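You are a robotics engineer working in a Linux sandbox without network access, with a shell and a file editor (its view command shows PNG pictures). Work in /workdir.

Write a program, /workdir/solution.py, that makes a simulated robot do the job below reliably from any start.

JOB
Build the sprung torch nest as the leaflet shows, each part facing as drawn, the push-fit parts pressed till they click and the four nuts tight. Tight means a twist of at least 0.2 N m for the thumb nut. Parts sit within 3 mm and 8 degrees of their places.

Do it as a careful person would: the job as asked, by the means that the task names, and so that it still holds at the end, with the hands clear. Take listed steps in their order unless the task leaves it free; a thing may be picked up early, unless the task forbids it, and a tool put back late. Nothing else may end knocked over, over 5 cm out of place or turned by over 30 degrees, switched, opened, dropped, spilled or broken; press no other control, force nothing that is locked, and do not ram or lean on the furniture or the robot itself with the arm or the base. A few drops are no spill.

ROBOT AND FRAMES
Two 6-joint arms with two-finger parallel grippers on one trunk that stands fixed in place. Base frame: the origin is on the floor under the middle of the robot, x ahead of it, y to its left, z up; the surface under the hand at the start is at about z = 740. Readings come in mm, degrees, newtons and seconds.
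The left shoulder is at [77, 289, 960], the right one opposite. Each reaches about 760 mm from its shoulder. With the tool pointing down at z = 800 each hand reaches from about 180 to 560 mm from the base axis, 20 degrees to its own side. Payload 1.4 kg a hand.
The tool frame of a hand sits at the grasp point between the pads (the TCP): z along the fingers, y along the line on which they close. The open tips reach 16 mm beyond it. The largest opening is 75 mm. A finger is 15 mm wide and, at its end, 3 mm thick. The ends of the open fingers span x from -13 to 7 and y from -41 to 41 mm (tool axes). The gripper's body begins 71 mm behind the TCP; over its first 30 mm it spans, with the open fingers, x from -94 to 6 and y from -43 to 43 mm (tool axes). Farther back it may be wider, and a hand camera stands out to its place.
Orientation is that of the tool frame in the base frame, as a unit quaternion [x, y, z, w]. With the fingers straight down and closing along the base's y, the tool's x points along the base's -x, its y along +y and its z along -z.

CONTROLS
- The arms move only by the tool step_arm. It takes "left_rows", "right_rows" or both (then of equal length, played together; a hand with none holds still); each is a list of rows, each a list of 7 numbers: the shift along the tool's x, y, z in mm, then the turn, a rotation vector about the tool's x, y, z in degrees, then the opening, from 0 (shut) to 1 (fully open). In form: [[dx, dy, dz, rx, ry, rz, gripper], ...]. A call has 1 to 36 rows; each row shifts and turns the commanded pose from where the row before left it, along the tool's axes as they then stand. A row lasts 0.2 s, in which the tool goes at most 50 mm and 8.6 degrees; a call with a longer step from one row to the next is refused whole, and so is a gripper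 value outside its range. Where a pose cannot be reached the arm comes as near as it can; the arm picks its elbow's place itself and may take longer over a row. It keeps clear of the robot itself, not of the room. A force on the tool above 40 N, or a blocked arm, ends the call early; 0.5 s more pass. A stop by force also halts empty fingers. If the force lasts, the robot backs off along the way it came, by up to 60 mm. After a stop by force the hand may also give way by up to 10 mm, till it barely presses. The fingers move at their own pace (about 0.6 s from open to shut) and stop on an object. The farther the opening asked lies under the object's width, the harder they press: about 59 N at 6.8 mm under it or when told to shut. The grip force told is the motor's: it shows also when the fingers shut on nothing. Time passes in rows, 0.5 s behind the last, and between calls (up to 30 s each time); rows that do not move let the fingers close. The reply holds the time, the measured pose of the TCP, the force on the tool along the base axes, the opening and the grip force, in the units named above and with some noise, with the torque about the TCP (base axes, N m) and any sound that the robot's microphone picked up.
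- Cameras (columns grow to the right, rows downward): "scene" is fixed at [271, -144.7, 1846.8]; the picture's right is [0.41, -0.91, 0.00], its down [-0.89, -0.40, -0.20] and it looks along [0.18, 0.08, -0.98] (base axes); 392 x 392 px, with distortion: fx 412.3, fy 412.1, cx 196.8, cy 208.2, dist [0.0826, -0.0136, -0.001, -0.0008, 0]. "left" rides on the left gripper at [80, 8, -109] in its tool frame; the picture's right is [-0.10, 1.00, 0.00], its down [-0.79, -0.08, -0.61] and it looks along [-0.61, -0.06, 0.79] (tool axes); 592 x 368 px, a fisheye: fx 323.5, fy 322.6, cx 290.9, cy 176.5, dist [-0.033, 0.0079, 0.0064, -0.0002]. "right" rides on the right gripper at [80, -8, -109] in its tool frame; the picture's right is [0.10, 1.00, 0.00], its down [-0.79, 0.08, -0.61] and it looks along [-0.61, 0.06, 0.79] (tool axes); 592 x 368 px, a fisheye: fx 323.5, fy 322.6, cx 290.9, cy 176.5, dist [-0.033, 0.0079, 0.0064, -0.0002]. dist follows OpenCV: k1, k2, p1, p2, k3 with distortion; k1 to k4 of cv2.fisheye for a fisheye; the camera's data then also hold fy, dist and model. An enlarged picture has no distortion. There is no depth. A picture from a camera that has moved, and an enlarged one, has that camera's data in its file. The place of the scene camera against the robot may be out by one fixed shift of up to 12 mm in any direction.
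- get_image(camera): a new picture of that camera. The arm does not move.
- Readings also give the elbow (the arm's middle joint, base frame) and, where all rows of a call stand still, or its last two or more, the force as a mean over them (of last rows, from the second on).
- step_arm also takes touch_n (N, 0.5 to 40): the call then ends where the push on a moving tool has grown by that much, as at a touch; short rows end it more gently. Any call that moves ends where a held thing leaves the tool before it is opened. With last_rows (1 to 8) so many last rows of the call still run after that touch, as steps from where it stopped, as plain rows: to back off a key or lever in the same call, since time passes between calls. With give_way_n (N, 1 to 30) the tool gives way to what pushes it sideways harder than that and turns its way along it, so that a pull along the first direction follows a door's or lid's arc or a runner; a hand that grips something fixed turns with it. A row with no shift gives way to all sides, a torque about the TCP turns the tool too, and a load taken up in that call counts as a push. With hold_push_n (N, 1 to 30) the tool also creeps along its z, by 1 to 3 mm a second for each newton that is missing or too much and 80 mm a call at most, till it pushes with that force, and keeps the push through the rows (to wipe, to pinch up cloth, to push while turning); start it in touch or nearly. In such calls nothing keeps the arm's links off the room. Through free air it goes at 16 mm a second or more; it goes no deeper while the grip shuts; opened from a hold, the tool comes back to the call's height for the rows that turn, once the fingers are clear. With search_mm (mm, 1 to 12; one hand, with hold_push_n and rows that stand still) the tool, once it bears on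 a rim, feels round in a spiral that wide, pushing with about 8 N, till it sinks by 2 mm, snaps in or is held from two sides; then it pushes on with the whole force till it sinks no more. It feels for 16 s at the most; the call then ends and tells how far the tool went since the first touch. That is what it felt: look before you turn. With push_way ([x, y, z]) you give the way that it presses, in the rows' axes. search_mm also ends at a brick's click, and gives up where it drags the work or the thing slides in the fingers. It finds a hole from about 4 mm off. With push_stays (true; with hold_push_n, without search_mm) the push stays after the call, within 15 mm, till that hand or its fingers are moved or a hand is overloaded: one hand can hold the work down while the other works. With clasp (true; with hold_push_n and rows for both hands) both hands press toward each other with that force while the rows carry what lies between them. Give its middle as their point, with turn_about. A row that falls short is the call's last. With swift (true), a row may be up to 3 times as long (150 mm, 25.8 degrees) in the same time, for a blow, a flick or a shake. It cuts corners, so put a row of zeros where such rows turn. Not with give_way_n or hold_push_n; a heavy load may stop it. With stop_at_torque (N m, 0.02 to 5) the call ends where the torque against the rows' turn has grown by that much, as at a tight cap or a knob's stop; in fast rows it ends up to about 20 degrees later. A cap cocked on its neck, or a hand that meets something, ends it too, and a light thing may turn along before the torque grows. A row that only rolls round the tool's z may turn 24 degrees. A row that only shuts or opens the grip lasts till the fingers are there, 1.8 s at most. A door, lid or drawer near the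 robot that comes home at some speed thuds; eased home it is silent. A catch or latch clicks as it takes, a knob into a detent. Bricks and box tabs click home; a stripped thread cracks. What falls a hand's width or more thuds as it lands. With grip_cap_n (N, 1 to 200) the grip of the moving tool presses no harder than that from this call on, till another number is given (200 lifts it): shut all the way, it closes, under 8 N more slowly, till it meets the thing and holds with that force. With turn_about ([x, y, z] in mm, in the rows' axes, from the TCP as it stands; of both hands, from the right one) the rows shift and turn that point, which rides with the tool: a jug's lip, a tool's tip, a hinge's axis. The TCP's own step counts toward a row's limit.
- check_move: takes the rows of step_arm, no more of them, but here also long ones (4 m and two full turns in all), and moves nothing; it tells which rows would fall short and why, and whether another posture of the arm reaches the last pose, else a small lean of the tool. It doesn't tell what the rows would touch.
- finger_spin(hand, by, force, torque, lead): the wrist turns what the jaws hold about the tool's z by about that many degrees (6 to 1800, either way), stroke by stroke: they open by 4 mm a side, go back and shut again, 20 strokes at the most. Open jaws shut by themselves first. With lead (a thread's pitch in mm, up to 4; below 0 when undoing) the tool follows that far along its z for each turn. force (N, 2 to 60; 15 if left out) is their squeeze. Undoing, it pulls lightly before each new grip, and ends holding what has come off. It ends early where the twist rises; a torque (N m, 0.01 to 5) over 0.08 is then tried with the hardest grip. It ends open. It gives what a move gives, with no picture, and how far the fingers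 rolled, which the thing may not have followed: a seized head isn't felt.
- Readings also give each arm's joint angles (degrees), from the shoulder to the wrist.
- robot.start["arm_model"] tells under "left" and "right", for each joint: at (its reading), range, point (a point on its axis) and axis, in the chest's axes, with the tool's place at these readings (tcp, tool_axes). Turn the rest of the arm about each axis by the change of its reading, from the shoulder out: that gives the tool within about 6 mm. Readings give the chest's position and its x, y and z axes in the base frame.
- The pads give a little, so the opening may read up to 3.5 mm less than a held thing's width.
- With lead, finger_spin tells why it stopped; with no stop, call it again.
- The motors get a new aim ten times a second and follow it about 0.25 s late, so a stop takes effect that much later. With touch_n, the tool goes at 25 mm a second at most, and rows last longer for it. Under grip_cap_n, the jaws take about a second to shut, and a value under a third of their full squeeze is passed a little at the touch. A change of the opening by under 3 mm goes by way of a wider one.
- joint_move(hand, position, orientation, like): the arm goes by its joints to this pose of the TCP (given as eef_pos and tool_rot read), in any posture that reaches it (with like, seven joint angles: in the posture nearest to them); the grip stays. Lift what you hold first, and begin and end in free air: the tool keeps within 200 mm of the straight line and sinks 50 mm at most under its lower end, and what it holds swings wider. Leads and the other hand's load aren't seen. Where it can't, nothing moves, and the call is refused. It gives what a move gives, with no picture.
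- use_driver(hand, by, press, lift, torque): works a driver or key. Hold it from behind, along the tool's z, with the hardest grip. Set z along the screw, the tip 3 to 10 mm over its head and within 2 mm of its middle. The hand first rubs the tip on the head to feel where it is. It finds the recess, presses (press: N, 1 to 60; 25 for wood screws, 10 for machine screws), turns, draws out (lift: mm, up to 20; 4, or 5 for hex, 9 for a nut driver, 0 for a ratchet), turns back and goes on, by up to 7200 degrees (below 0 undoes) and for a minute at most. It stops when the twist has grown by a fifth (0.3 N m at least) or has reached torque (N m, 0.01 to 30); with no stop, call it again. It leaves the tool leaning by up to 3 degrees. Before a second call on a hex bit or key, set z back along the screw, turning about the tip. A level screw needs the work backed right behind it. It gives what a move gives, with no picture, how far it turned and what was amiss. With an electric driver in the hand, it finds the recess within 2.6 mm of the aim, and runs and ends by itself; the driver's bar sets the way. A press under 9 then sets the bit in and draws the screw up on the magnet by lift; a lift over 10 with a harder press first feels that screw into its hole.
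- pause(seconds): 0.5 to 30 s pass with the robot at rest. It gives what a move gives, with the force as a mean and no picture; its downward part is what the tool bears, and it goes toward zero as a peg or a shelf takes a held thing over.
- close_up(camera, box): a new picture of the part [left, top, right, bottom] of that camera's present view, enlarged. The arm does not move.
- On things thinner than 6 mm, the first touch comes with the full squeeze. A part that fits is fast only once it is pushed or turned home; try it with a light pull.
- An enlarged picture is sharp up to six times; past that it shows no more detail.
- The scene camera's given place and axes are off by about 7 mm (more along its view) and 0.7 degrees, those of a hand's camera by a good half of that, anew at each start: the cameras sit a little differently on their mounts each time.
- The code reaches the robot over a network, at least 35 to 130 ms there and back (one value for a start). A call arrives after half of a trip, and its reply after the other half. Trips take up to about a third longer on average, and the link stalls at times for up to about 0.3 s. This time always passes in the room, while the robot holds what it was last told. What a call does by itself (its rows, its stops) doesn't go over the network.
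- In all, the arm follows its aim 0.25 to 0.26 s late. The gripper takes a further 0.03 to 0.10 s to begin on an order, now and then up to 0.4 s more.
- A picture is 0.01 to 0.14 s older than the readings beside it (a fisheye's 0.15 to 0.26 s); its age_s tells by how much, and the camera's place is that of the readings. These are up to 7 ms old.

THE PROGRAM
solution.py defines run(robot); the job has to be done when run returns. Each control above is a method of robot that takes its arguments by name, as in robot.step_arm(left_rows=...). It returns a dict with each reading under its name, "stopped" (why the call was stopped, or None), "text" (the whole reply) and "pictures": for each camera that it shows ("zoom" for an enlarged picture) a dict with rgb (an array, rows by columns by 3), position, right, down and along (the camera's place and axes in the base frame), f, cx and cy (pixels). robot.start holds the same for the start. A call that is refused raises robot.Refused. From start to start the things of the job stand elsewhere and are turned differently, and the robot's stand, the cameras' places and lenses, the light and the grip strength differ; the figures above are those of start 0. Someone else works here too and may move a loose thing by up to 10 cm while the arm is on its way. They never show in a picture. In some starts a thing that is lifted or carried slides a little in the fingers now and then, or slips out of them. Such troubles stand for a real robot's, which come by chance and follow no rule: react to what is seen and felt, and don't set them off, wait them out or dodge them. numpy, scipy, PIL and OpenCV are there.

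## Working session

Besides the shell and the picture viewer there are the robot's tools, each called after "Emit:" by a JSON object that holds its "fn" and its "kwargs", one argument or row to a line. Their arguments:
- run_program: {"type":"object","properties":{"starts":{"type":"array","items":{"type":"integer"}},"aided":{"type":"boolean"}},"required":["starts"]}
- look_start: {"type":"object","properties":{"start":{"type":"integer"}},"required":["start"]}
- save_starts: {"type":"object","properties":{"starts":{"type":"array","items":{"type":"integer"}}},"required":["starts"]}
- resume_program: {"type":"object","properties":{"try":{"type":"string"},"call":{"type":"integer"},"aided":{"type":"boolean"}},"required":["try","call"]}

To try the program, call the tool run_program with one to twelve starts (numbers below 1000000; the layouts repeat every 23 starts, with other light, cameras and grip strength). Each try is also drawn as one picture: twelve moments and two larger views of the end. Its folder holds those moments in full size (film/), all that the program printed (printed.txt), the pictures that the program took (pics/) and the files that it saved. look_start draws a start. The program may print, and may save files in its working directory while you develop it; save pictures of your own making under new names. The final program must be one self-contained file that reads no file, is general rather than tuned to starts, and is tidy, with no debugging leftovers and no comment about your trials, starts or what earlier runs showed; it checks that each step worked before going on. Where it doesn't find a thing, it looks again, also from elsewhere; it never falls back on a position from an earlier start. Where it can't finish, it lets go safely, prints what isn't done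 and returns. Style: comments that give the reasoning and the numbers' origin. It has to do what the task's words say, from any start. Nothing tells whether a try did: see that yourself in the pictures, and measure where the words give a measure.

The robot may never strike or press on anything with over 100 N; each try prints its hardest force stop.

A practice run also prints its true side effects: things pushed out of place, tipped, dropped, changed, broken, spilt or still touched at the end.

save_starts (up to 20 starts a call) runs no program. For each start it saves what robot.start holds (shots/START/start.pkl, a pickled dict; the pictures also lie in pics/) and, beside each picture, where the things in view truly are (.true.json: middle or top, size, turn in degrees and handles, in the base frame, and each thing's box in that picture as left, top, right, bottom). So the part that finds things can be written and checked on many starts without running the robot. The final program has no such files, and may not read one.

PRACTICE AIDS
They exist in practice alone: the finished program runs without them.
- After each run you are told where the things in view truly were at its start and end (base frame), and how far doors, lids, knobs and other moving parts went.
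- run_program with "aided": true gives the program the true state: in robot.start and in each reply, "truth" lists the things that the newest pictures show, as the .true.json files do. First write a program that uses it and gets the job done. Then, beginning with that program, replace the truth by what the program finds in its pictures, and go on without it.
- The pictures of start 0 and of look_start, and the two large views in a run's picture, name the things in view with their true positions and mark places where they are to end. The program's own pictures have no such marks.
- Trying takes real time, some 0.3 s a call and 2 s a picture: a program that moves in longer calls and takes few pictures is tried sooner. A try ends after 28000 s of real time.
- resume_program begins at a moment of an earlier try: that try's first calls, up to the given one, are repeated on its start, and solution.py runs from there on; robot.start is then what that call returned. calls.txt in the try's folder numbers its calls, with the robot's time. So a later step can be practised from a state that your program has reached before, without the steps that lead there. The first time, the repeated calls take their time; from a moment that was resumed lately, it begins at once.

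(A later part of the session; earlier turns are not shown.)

```bash
cd /workdir; cat src/50_arm.py src/60_world.py
```

```text
# ---------------------------------------------------------------- driving a soft arm

class Trouble(Exception):
    """A step did not work out; the message says what was seen or felt."""


class Missing(Trouble):
    """A thing is not where it was seen."""


class Stopped(Trouble):
    """The robot ended a move early."""


def blend(A, B, s):
    """The pose at the share s of the straight way from A to B."""
    return pose(A[:3, 3] + s * (B[:3, 3] - A[:3, 3]), A[:3, :3] @ turn(s * unturn(inv(A) @ B)))


class Arm(Limb):
    """Each joint is a spring behind dry friction: it trails its command by a fixed angle in the
    way that it last moved, and bends under load. The commands make up for both."""
    DRAG = np.radians([0.25, 0.8, 0.5, 0.35, 0.3, 0.25])    # command less reading in slow free moves
    LEAST = np.radians([0.025, 0.03, 0.04, 0.06, 0.08, 0.15])   # turns that shift the tool by 0.25 mm
    JITTER = np.r_[[0.55] * 3, np.radians([0.1] * 3)]        # scatter of where a call ends
    STIFF = np.array([80e3, 80e3, 80e3, 10e3, 10e3, 10e3])  # N mm a radian, from pressing on the bench
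    FINE = [1, 3, 4]                                        # shoulder and wrist; the elbow moves in jerks of 4 mm
    FULL = 75.0                                             # the largest opening

    def __init__(self, robot, side, belief):
        super().__init__(side, robot.start, belief)
        self.robot, self.reply = robot, robot.start
        self.aim, self.way = self.q.copy(), np.zeros(6)
        self.trail = np.r_[np.zeros(6), self.DRAG]          # each joint's bias and drag, as learnt so far
        self.doubt = np.diag(np.r_[np.radians([0.15] * 6), 0.3 * self.DRAG] ** 2)
        self.opening = self.width = min(self.FULL, robot.start[side + "_gripper_width"])
        self.bend = np.zeros(6)                             # the part of the command that bears a load
        self.weight, self.burden = 0.0, np.zeros(3)         # of a heavy part, in N, and its place in the tool's frame
        self.clicked = False

    def sag(self, q):
        """How far the part in the hand bends each joint."""
        if not self.weight:
            return np.zeros(6)
        T, J = self.links.chain(q)
        return J.T @ np.r_[UP, np.cross(T[:3, :3] @ self.burden, UP)] * self.weight / self.STIFF

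    def take(self, reply):
        q = self.links.solve(self.read_pose(reply))
        self.belief.fade(self, norm(q - self.q))
        self.reply, self.q, self.width = reply, q, reply[self.side + "_gripper_width"]

    def listen(self, reply):
        """A push fit snaps as it goes home, and pops if it comes out again."""
        for line in reply["text"].splitlines():
            if line.startswith("heard:"):
                log('  ' + line)  #D
                self.clicked = ("snap" in line or "click" in line or self.clicked) and not line.endswith("pop")
        return reply

    def send(self, aims, openings, **options):
        """Plays joint commands, one a row; a step beyond a row's 50 mm or 8.6 degrees is split."""
        rows, ends = [], []
        A = self.links.chain(self.aim)[0]
        for aim, opening in zip(aims, openings):
            start, step = ends[-1] if ends else self.aim, six(inv(A) @ self.links.chain(aim)[0])
            parts = math.ceil(max(norm(step[:3]) / 46, math.degrees(norm(step[3:])) / 8, 1e-9))
            for k in range(1, parts + 1):
                ends.append(start + (aim - start) * k / parts)
                B = self.links.chain(ends[-1])[0]
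                step, A = six(inv(A) @ B), B
                rows.append([*step[:3].tolist(), *np.degrees(step[3:]).tolist(), min(1.0, float(opening) / self.FULL)])
        for i in range(0, len(rows), 36):
            reply = self.robot.step_arm(**{self.side + "_rows": rows[i:i + 36]}, **options)
            self.aim, self.opening = ends[i:i + 36][-1], rows[i:i + 36][-1][6] * self.FULL
            self.take(reply)
            self.listen(reply)
            if reply["stopped"]:
                self.aim, self.bend = self.q.copy(), np.zeros(6)
                raise Stopped(reply["stopped"])
            if "out of reach" in reply["text"]:
                # The command stays where the arm got to, which only the reading tells.
                self.aim, self.bend = self.q + self.trail[:6] + self.way * self.trail[6:], np.zeros(6)
                raise Trouble(f"the {self.side} arm fell short")

    def commands(self, path, force=(0, 0, 0), torque=(0, 0, 0), start=None):
        """Commands that lead the joints along a path, while the tool comes to exert a force and torque."""
        aims, last, aim = [], (self.q if start is None else start).copy(), self.aim - self.bend
        bend, before = self.links.chain(path[-1])[1].T @ np.r_[force, torque] / self.STIFF, self.bend - self.sag(last)
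        for k, q in enumerate(path, 1):
            goes = np.abs(q - last) > self.LEAST
            self.way = np.where(goes, np.sign(q - last), self.way)
            aim = np.where(goes, q + self.trail[:6] + self.way * self.trail[6:], aim)
            last = np.where(goes, q, last)
            aims.append(aim + self.sag(q) + before + (bend - before) * k / len(path))
        self.bend = bend + self.sag(path[-1])
        return aims

    def follow(self, path, opening=None, **load):
        """Moves through joint readings, one a row, while pressing on something."""
        aims = self.commands(path, **load)
        self.send(aims, [self.opening if opening is None else opening] * len(aims))

    def glide(self, path, opening=None, wait=0):
        """The same in free air, where the joints' trailing is learnt anew. They are left in the middle
        of their friction, so that none of them lets go later. The opening changes after wait rows."""
        before, aims = self.q, self.commands(path)
        aims += [aims[-1], aims[-1], path[-1] + self.trail[:6] + self.bend]
        self.send(aims, [self.opening if opening is None or k < wait else opening for k in range(len(aims))])
        self.learn_trail(aims[-2] - self.bend, before, np.vstack([before, path])[-5:][0])
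        self.way = np.zeros(6)

    def learn_trail(self, aim, before, recent):
        """A Kalman step from the joints that were sliding when the move ended."""
        self.doubt[:6, :6] += np.diag((0.2 * self.DRAG) ** 2) * min(1, 0.1 + norm(self.q - before))
        slid = (self.q - recent) * self.way > 3 * self.LEAST
        H = np.c_[np.eye(6), np.diag(self.way)][slid]
        spread = np.linalg.pinv(self.links.chain(self.q)[1])[slid] * self.JITTER
        noise = spread @ spread.T + np.diag((0.15 * self.DRAG[slid]) ** 2)
        gain = self.doubt @ H.T @ np.linalg.inv(H @ self.doubt @ H.T + noise)
        self.trail += gain @ ((aim - self.q)[slid] - H @ self.trail)
        self.doubt -= gain @ H @ self.doubt

    def trim(self, goal, P):
        """A small, exact move toward goal, as far as it goes without the elbow. The place of the point P and
        the turn about the vertical count most: a lean of 1 degree weighs as much as 0.7 mm."""
        T, use = self.tool(), [0, 1, 3, 4, 5]
        J = np.vstack([self.rates(P), self.links.chain(self.q)[1][3:]])[:, use]
        weights = np.array([1, 1, 0.6, 40, 40, 90])
        q = self.q.copy()
        q[use] += np.linalg.lstsq(J * weights[:, None], weights * np.r_[apply(goal @ inv(T), P) - P, unturn(goal @ inv(T))], rcond=None)[0]
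        self.glide(np.array([q]))

    def creep(self, turns, forces):
        """Turns only the fine joints, from where they stand, while pressing down with these forces.
        A joint that has been still for three rows rests in the middle of its friction."""
        steps = np.zeros((len(turns), 6))
        steps[:, self.FINE] = turns
        moves = np.sign(np.diff(steps, axis=0, prepend=0))
        for k in (1, 2):
            moves[1:] = np.where(moves[1:] == 0, moves[:-1], moves[1:])
        bends = self.sag(self.q) - np.outer(forces, self.links.chain(self.q)[1][2] / self.STIFF)
        self.way, self.bend = moves[-1], bends[-1]
        self.send(self.q + steps + self.trail[:6] + moves * self.trail[6:] + bends, [self.opening] * len(steps))

    def peck(self, P, mouth, sway, force):
        """Sets the point P down just short of mouth, wipes it outward with about 1 N and a sway to
        both sides, so that it drops in where it passes the mouth, and presses it on with force."""
        rates, out = self.rates(P)[:, self.FINE], unit((P - self.links.foot) * [1, 1, 0])
        down = np.array([-1 / rates[2, 0], 0, 0])           # a millimetre of the shoulder's arc
        land = np.linalg.solve(rates, mouth - 1.5 * out - P)
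        clear = min(land[0] / down[0], P[2] - mouth[2])
        lift = max(5, 4 - clear) if clear < 2.5 else 0
        aimed, borne = land * [0, 1, 1] - lift * down, land + 4 * down
        turns = [*np.linspace(0 * down, -lift * down, 4)[[1, 2, 3, 3] if lift else []]]
        turns += [*np.linspace(-lift * down, aimed, 3)[[1, 2, 2]], *np.linspace(aimed, borne, 3 + int((borne - aimed)[0] / down[0] / 2.2))[1:]]
        k = np.arange(1, 29)[:, None]
        wipe = out * 3 * np.minimum(k / 20, 1) + np.cross(UP, out) * sway * np.sin(k * math.pi / 4) - UP * np.maximum(k / 28, (k - 18) / 2.5)
        turns += [*(borne + np.linalg.solve(rates, wipe.T).T)]
        self.creep(turns, force * np.clip(np.arange(-len(turns), 0) / 7 + 1.2, 0, 1))

    def press(self, P, force):
        """Presses the point P down, a little along the fingers, which spares the soft wrist.
        False, with nothing done, if a joint would bend by over 8 degrees: at 10 the robot calls it blocked."""
        way = unit(0.6 * self.tool()[:3, 2] - UP)
        arm = P - self.tool()[:3, 3]
        if np.abs(self.rates(P).T @ way * force / self.STIFF).max() > math.radians(8):
            return False
        self.follow([self.q] * 4, force=force * way, torque=np.cross(arm, force * way))
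        return True

    def rates(self, P):
        """How a point of the room that rides with the tool moves with each joint, mm a radian."""
        J = self.links.chain(self.q)[1]
        return J[:3] + np.cross(J[3:].T, P - self.tool()[:3, 3]).T

    def line(self, goal, pace, start=None):
        """Joints along the straight way of the tool to goal, pace mm a row."""
        start = self.tool() if start is None else start
        step = six(inv(start) @ goal)
        n = math.ceil(max(norm(step[:3]), 300 * norm(step[3:]), 1e-9) / pace)
        return self.joints(np.array([blend(start, goal, k / n) for k in range(1, n + 1)]))

    def miss(self, goal):
        """How far the tool is from goal, with half a finger's length of leverage on its turn."""
        step = six(inv(self.tool()) @ goal)
        return norm(step[:3]) + 30 * norm(step[3:])

    def rest(self):
        """Lets the arm settle before a look, as a picture may be a quarter of a second old."""
        self.take(self.listen(self.robot.pause(seconds=0.5)))

    def set_opening(self, opening):
        self.send([self.aim], [opening])

    def grasp(self, name, *widths):
        """Shuts the fingers on something of one of these widths; the pads give by about 1.5 mm."""
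        self.set_opening(0)
        log('  width', self.width, widths)  #D
        if np.abs(self.width + 1.5 - np.array(widths)).min() > 3.5:
            raise Missing(f"the fingers closed on {self.width:.0f} mm, not on the {name}")

    def ease(self):
        """Takes the load off the joints where they stand, so that the hand won't jump when it lets go."""
        self.bend, self.way = self.sag(self.q), np.zeros(6)
        self.send([self.q + self.trail[:6] + self.bend], [self.opening])
# ---------------------------------------------------------------- the bench, and plans to move things on it

class Thing:
    """A part. Its pose T is in the room's frame while it is loose, and in the base's once it is fitted."""

    def __init__(self, kind, T, fitted=False):
        self.kind, self.T, self.fitted = kind, T, fitted
        self.looked_at = False          # till then its place is rough and its facing unknown
        self.lead = 0.0                 # by how much the pictures so far prefer this facing to the opposite one
        self.home = False               # fitted and checked
        self.clicked = self.retaken = False
        self.put_by = self.staged = 0   # how often it was moved out of the way, and put down to be taken anew

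    def free(self):
        """Whether any heading will do for a grasp, as far as is known."""
        return not (self.kind.faced and self.looked_at)


class Leg:
    """One carry: the arm, its pose in the part's frame, the part's width and the opening to approach it with, the turn
    that the closing fingers give the part, and its pose at the end, in the base's frame if this is the last."""

    def __init__(self, arm, grasp, width, play, skew, end, last):
        self.arm, self.grasp, self.width, self.skew, self.end, self.last = arm, grasp, width, skew, end, last
        self.opening = min(arm.FULL, width + 2 * play)

    def above(self, thing, up, back):
        """The tool's pose so far above the grasp, and so far back toward the camera's side."""
        T = thing.T @ pose(yaw=self.skew) @ self.grasp
        return shifted(T, up * UP + back * unit(T[:3, 0] * [1, 1, 0]))


def parking(side):
    """High beside the shoulder, where a resting hand is out of the other's way."""
    return pose((300, 270 if side == "left" else -270, 990), attitude(0, 8))


def excess(x, scale):
    return (np.maximum(x, 0) / scale) ** 2


class Bench:
    PLAY_OPEN, PLAY_RELEASE = 6.0, 3.5      # mm between a pad and the part, before a grasp and after it
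    PLAY_TURN = 8.0                         # the same while the open hand swings back round a nut
    SPOTS = np.array([(x, y, TABLE) for x in range(300, 580, 25) for y in range(-350, 351, 25)], float)
    HOVER = 22.0                            # mm above a grasp from where the part is looked at

    def __init__(self, arms, belief):
        self.arms, self.belief = arms, belief
        self.things = []
        self.nest, self.members = BASE, []      # the shape that the cameras look for, and the parts that are in it
        self.fence = None
        self.sorted_out = False         # whether the loose things are known to be in nobody's way

    def where(self, thing):
        return self.belief.base() @ thing.T if thing.fitted else thing.T

    def loose(self, kind):
        return [t for t in self.things if t.kind is kind and not t.fitted]

    def seated(self, kind, seat):
        return next((t for t in self.things if t.kind is kind and t.fitted and norm(t.T[:2, 3] - seat[:2, 3]) < 9), None)

    def settle(self, thing):
        """Notes that a part is home. Once four bushes have centred the plate, all such parts
        but the springs, which sit loosely, add their edges to the nest's shape."""
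        thing.home = True
        if sum(t.home and t.kind is BUSH for t in self.things) == 4:
< truncated lines 275-315 >
...s(np.abs(angles[..., 5]), 150)
        # The TCP, the camera and the wrist keep off the trunk and off the resting hand.
        other, spare = parking("right" if arm.side == "left" else "left")[:2, 3], np.inf
        for point in ((0, 0, 0, 1), (80, 0, -109, 1), (-44, 0, -240, 1)):
            p = poses @ np.array(point)
            spare = np.minimum(spare, np.minimum(p[..., 0] - 185, np.linalg.norm(p[..., :2] - other, axis=-1) - 170))
        return np.where(np.minimum(room, spare) > 0, cost + excess(20 - spare, 10), np.inf)

    def crowding(self, arm, poses, opening, skip):
        """A cost for each of a list of tool poses from how near the hand comes to things."""
        points = hand_points(opening, arm.side)
        P = points @ poses[:, :3, :3].transpose(0, 2, 1).astype(np.float32) + poses[:, None, :3, 3].astype(np.float32)
        # The fingertips are placed to a millimetre or two, the rest of the hand is known less well.
        need = np.minimum(10, 0.06 * np.linalg.norm(points - PINCH, axis=1))
        gaps = self.gaps(P, skip, 18)
        spare = (gaps - need).min(1)
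        cost = 2 * excess(7 - spare, 7) + 4 * excess(-spare, 2) + excess(self.beyond(P[:, ::7]).max(1) - 15, 12)
        return np.where((gaps - 0.3 * need).min(1) > 0, cost, np.inf)

    def options(self, kind, T, rise, wanted=True, play=None, skip=None):
        """The cost of every wanted grasp [arm, tilt, heading] of a part at T, from which the hand also has
        to rise by so much. With play, the hand's room among the things counts too."""
        poses = T @ kind.grasps
        high = poses.copy()
        high[..., 2, 3] += rise
        cost = np.array([np.maximum(self.strain(arm, poses), self.strain(arm, high)) for arm in self.arms])
        cost = np.where(wanted, cost + (excess(TILTS - 25, 30) + excess(10 - TILTS, 20))[:, None] + FETCH, np.inf)
        widths = np.where(np.isnan(kind.widths), np.nanmin(kind.widths), kind.widths)
        for (arm, own), width in itertools.product(zip(self.arms, cost), np.unique(widths) if play else ()):
            pick = np.isfinite(own) & (widths == width)
            if pick.any():
                own[pick] += self.crowding(arm, poses[pick], min(arm.FULL, width + 2 * play), skip)
        return cost

    def ways_to_take(self, thing):
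        """The cost of every grasp of a loose thing, with the play between pads and part and the skew that it goes with.
        Where the arm can't square up to a far box, the closing fingers turn the box to suit them."""
        kind, best = thing.kind, None
        for skew in (0,) if kind is TUBE else (0, 5) if thing.free() else (0, 6, -6, 12, -12, 18, -18, 24, -24, 30, -30, 35, -35):
            play = self.PLAY_OPEN + kind.radius * math.sin(math.radians(abs(skew))) * (kind in (SWITCH, SENSOR)) / 2
            take = self.options(kind, thing.T @ pose(yaw=skew), self.HOVER, np.isfinite(kind.widths) | thing.free(), play, thing)
            take += 0 if thing.free() else kind.unsure
            if best is None or take.min() < best[0].min() - 1:
                best = take, play, skew
            if best[0].min() < 8:
                break
        return best

    def hardship(self, thing):
        return self.ways_to_take(thing)[0].min()

    def effort(self, leg, thing):
        """The cost of this one grasp, where the thing now stands."""
        T = leg.above(thing, 0, 0)[None]
        return (self.strain(leg.arm, T) + self.crowding(leg.arm, T, leg.opening, thing))[0]

    def plan(self, thing, seat, hovering=None):
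        """The next carry that brings a loose thing to its seat: straight there if one grasp suits both ends well,
        else to a free spot where it can be taken anew, turned or by the other arm. With no seat, it is put by for later."""
        kind, free, (take, play, skew) = thing.kind, thing.free(), self.ways_to_take(thing)
        take += [[[2 * (hovering not in (None, arm))]] for arm in self.arms]      # the other arm would have to look anew
        if seat is None:
            cost, choice = self.stage(thing, take)
        else:
            give = self.options(kind, self.belief.base() @ seat, kind.depth + 15, (np.isfinite(kind.widths) | free) & ~FETCH, self.PLAY_RELEASE, thing)
            give += excess(TILTS - 30, 6)[:, None]      # a flat hand sees the seat edge on and misjudges how far it is
            direct = take + (give.min(2, keepdims=True) if free else give)
            a, t, h = np.unravel_index(direct.argmin(), direct.shape)
            twist = HEADINGS[give[a, t].argmin()] - HEADINGS[h] if free else 0
            cost, choice = direct.min(), (a, t, h, seat @ pose(yaw=twist), True)
            detour = 3 * 2 ** thing.staged      # another grasp costs time and is one more chance of a slip
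            if cost > take.min() + give.min() + detour:
                staged, first = self.stage(thing, take, give + kind.unsure)
                if staged + detour < cost:
                    cost, choice = staged, first
        if not np.isfinite(cost):
            raise Trouble(f"no hand can bring the {kind.name} to its place")
        a, t, h, end, last = choice
        return Leg(self.arms[a], kind.grasps[t, h], kind.widths[h] if np.isfinite(kind.widths[h]) else np.nanmax(kind.widths), play, skew, end, last)

    def stage(self, thing, take, give=None):
        """The best carry to a free spot, with the cost of this carry and of the next. A part that is put by
        has to be in reach beside the finished nest, and leaves the middle of the bench free."""
        kind, free, put_by = thing.kind, thing.free(), give is None
        give = np.where(np.isfinite(kind.widths) & ~FETCH, kind.unsure, np.inf) + np.zeros(take.shape) if put_by else give
        ends = [c.min(2, keepdims=True) + 0 * HEADINGS if free else c for c in (take, give)]

        def both_legs(there):
            return (ends[0] + there).min() + (ends[1] + there).min()

        spots = []
        for p, room in zip(self.SPOTS, self.elbow_room(self.SPOTS, thing)):
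            if room > min(kind.radius, 50) + 12 and np.isfinite(take.min()):
                there = self.options(kind, pose(p), self.HOVER)
                cramped = excess(kind.radius + 60 + put_by * kind.height / 2 - room, 40) + norm(p - thing.T[:3, 3]) / 1000
                cramped += put_by * (excess(200 - abs(p[1]), 140) + excess(230 - norm(p - self.belief.base()[:3, 3]), 30))
                spots += [(both_legs(np.roll(there, -k, 2)) + cramped, cramped, p, k) for k in range(1 if free else len(HEADINGS))]
        best, tried = (np.inf, None), 0
        for rough, cramped, p, k in sorted(spots, key=lambda s: s[0]):
            if rough >= best[0] or tried >= (25 if best[1] else 150):
                break
            T = pose(p, yaw=HEADINGS[k])
            if self.elbow_room(apply(T, kind.shape.edges[::12, :3]), thing).min() < 12:
                continue
            tried += 1
            there = self.options(kind, T, self.HOVER, np.isfinite(ends).any(0), self.PLAY_OPEN, thing)
            if both_legs(there) + cramped < best[0]:
                a, t, h = np.unravel_index((ends[0] + there).argmin(), there.shape)
                first = take[a, t].argmin() if free else h
                best = both_legs(there) + cramped, (a, t, first, T @ pose(yaw=HEADINGS[h] - HEADINGS[first]), False)
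        return best

    def holding(self, things):
        """The same bench with these things on it instead."""
        other = copy.copy(self)
        other.things, other.nest, other.members = things, BASE, []
        return other

    def in_the_way(self):
        """A loose thing that had better be put by now, or None: the nest would wall it in
        before its turn comes, or it stands where the hand must go to take another."""
        loose = [t for t in self.things if not t.fitted]
        for thing in [] if self.sorted_out else loose:
            step = LEAFLET.index(thing.kind)
            built = [Thing(kind, seat, True) for kind in LEAFLET[:step + (len(thing.kind.seats) > 1)] for seat in kind.seats]
            # The survey's places may be 10 mm off, so the part is taken to stand that much nearer to the nest.
            nearer = Thing(thing.kind, shifted(thing.T, 10 * unit((self.belief.base() - thing.T)[:3, 3])))
            later = self.holding(built + [t for t in loose if t is not thing and LEAFLET.index(t.kind) >= step]).hardship(nearer)
            if later > 3:
                ways = [(self.hardship(thing), thing)]
                for other in loose:
                    if other.kind is not PLATE and 0 < norm((other.T - thing.T)[:3, 3]) < 220 and ways[0][0] > 6:
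                        ways.append((2 + max(self.hardship(other), self.holding([t for t in self.things if t is not other]).hardship(thing)), other))
                cost, mover = min(ways, key=lambda way: way[0])
                log('  way', thing.kind.name, thing.T[:2, 3], round(later, 1), round(ways[0][0], 1), mover.kind.name, round(cost, 1))  #D
                if cost + 2 < later and mover.put_by < 2:
                    mover.put_by += 1
                    return mover
        self.sorted_out = True
        return None

    def easiest(self, kind, seat):
        """The loose part of a kind that is best fetched for this seat, 100 mm of way counting as one point.
        One that is stuck on the seat comes first."""
        def cost(thing):
            way = norm((thing.T - self.belief.base() @ seat)[:2, 3])
            return -1 if way < 15 else min(self.hardship(thing), 99) + way / 100
        if not self.loose(kind):
            raise Missing(f"no {kind.name} is to be seen")
        return min(self.loose(kind), key=cost)

    def refuge(self, arm, thing, grip):
        """A free spot where the arm can set down the thing that it holds so."""
        ends = np.array([pose(p, yaw=yaw) for p in self.SPOTS[self.elbow_room(self.SPOTS, thing) > thing.kind.radius + 12] for yaw in HEADINGS])
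        if len(ends):
            tools = ends @ inv(grip)
            cost = self.strain(arm, tools) + np.linalg.norm(tools[:, :3, 3] - arm.tool()[:3, 3], axis=1) / 300
            good = np.argsort(cost)[:150]
            cost = cost[good] + self.crowding(arm, tools[good], arm.width + 2 * self.PLAY_OPEN, thing)
            if np.isfinite(cost.min()):
                return ends[good[cost.argmin()]]
        raise Trouble(f"there is no room to put down the {thing.kind.name}")

    def plan_strokes(self, nut):
        """The arm, the tilt and the headings, running clockwise, of the best stroke to turn a nut with."""
        top = self.where(nut)
        cost = np.maximum(*(self.options(NUT, shifted(top, -UP * down), 25, ~FETCH, self.PLAY_TURN, nut) for down in (0, 10)))
        best = (np.inf, None)
        for n in range(4, 16):
            windows = np.array([np.roll(cost, -k, 2) for k in range(n)])
            # Short strokes mean many new grips.
            score = windows.mean(0) + 0.3 * windows.max(0) + 50 / (n - 1)
            if score.min() < best[0]:
                a, t, h = np.unravel_index(score.argmin(), score.shape)
                best = score.min(), (self.arms[a], TILTS[t], HEADINGS[h] + np.linspace(10 * (n - 1), 0, 1 + math.ceil(10 * (n - 1) / 7.5)))
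        if best[1] is None:
            raise Trouble("no hand has room to turn the thumb nut")
        return best[1]

    def viewpoints(self, P):
        """Arms and tool poses, best first, that look at a point from above with the fingers well short of it."""
        turns = np.array([pose(R=attitude(h, t)) for h in HEADINGS for t in TILTS[:8]])
        found = []
        for arm, distance in itertools.product(self.arms, (240, 290, 350)):
            poses, mount = turns.copy(), arm.mount()
            poses[:, :3, 3] = P - turns[:, :3, :3] @ (mount[:3, 3] + distance * mount[:3, 2])
            cost = self.strain(arm, poses) + distance / 60 + 2 * excess(turns[:, 2, 2] + 0.97, 0.1)
            good = np.argsort(cost)[:12]
            cost = cost[good] + self.crowding(arm, poses[good], arm.FULL, None)
            found += [(c, arm, T) for c, T in zip(cost, poses[good]) if np.isfinite(c)]
        views = []
        for _, arm, T in sorted(found, key=lambda view: view[0]):
            if all(norm(T[:3, 3] - other[:3, 3]) > 70 for _, other in views):
                views.append((arm, T))
        return views

    def elbow_room(self, P, skip):
        """How far each point lies, seen from above, from the other things and inside the fence."""
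        room = -self.beyond(P) + 15
        for shape, T in self.standing(skip):
            X, Y, _ = apply(inv(T), P).T
            for x, y, hx, hy, r, _ in shape.prisms:
                room = np.minimum(room, np.hypot(np.maximum(np.abs(X - x) - hx, 0), np.maximum(np.abs(Y - y) - hy, 0)) - r)
        return room

    def route(self, arm, goal, opening, held=None, grip=None):
        """Joints, one set a row, that take the hand up, across at the lowest clear height and down to goal,
        and the row from which on the fingers are free to change to this opening."""
        widths = [arm.width] if held else np.linspace(arm.width, opening, 1 + int(abs(opening - arm.width) / 8 + 0.8))
        points = np.vstack([hand_points(width, arm.side) for width in widths])
        if held:
            r, steps = held.kind.radius, np.linspace(-1, 1, 3 + int(held.kind.radius / 5))
            disc = [(r * x, r * y, z) for x in steps for y in steps for z in (0, held.kind.height) if math.hypot(x, y) <= 1]
            points = np.vstack([points, apply(grip, disc)])
        start, last = arm.tool(), arm.joints(goal[None])[0]
        if Links.room(last) < -2:
            raise Trouble(f"a pose is out of the {arm.side} arm's reach")
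        for z in np.arange(min(start[2, 3], goal[2, 3]), TABLE + 330, 15):
            tops = [shifted(T, UP * max(0, z - T[2, 3])) for T in (start, goal)]
            a, b = np.clip(arm.joints(np.array(tops)), Links.LOW, Links.HIGH)
            way = max(norm(tops[1][:3, 3] - tops[0][:3, 3]), 330 * np.abs(b - a).max())
            poses = np.array([arm.tool(q) for q in np.linspace(a, b, 2 + int(way / 12))])
            # The arm cuts corners and sags on the way: it needs up to 20 mm more room between the ends.
            ends = np.minimum(np.arange(len(poses)), np.arange(len(poses))[::-1])
            if self.fence is None or (self.gaps(np.array([apply(T, points) for T in poses]), held).min(1) >= np.minimum(20, 4 + 5 * ends)).all():
                break
        up = np.clip(arm.line(tops[0], 18), Links.LOW - 0.05, Links.HIGH + 0.05) if tops[0][2, 3] > start[2, 3] + 1 else np.zeros((0, 6))
        down = np.clip(arm.line(goal, 18, tops[1]), Links.LOW - 0.05, Links.HIGH + 0.05) if tops[1][2, 3] > goal[2, 3] + 1 else last[None]
        s = np.linspace(0, 1, 3 + max(len(widths), int(way / (18 if arm.weight else 32))))[1:, None]
        return np.vstack([up, a + (b - a) * (s + s * s * (3 - 2 * s)) / 2, down]), len(up) + 2 * bool(len(up))
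```

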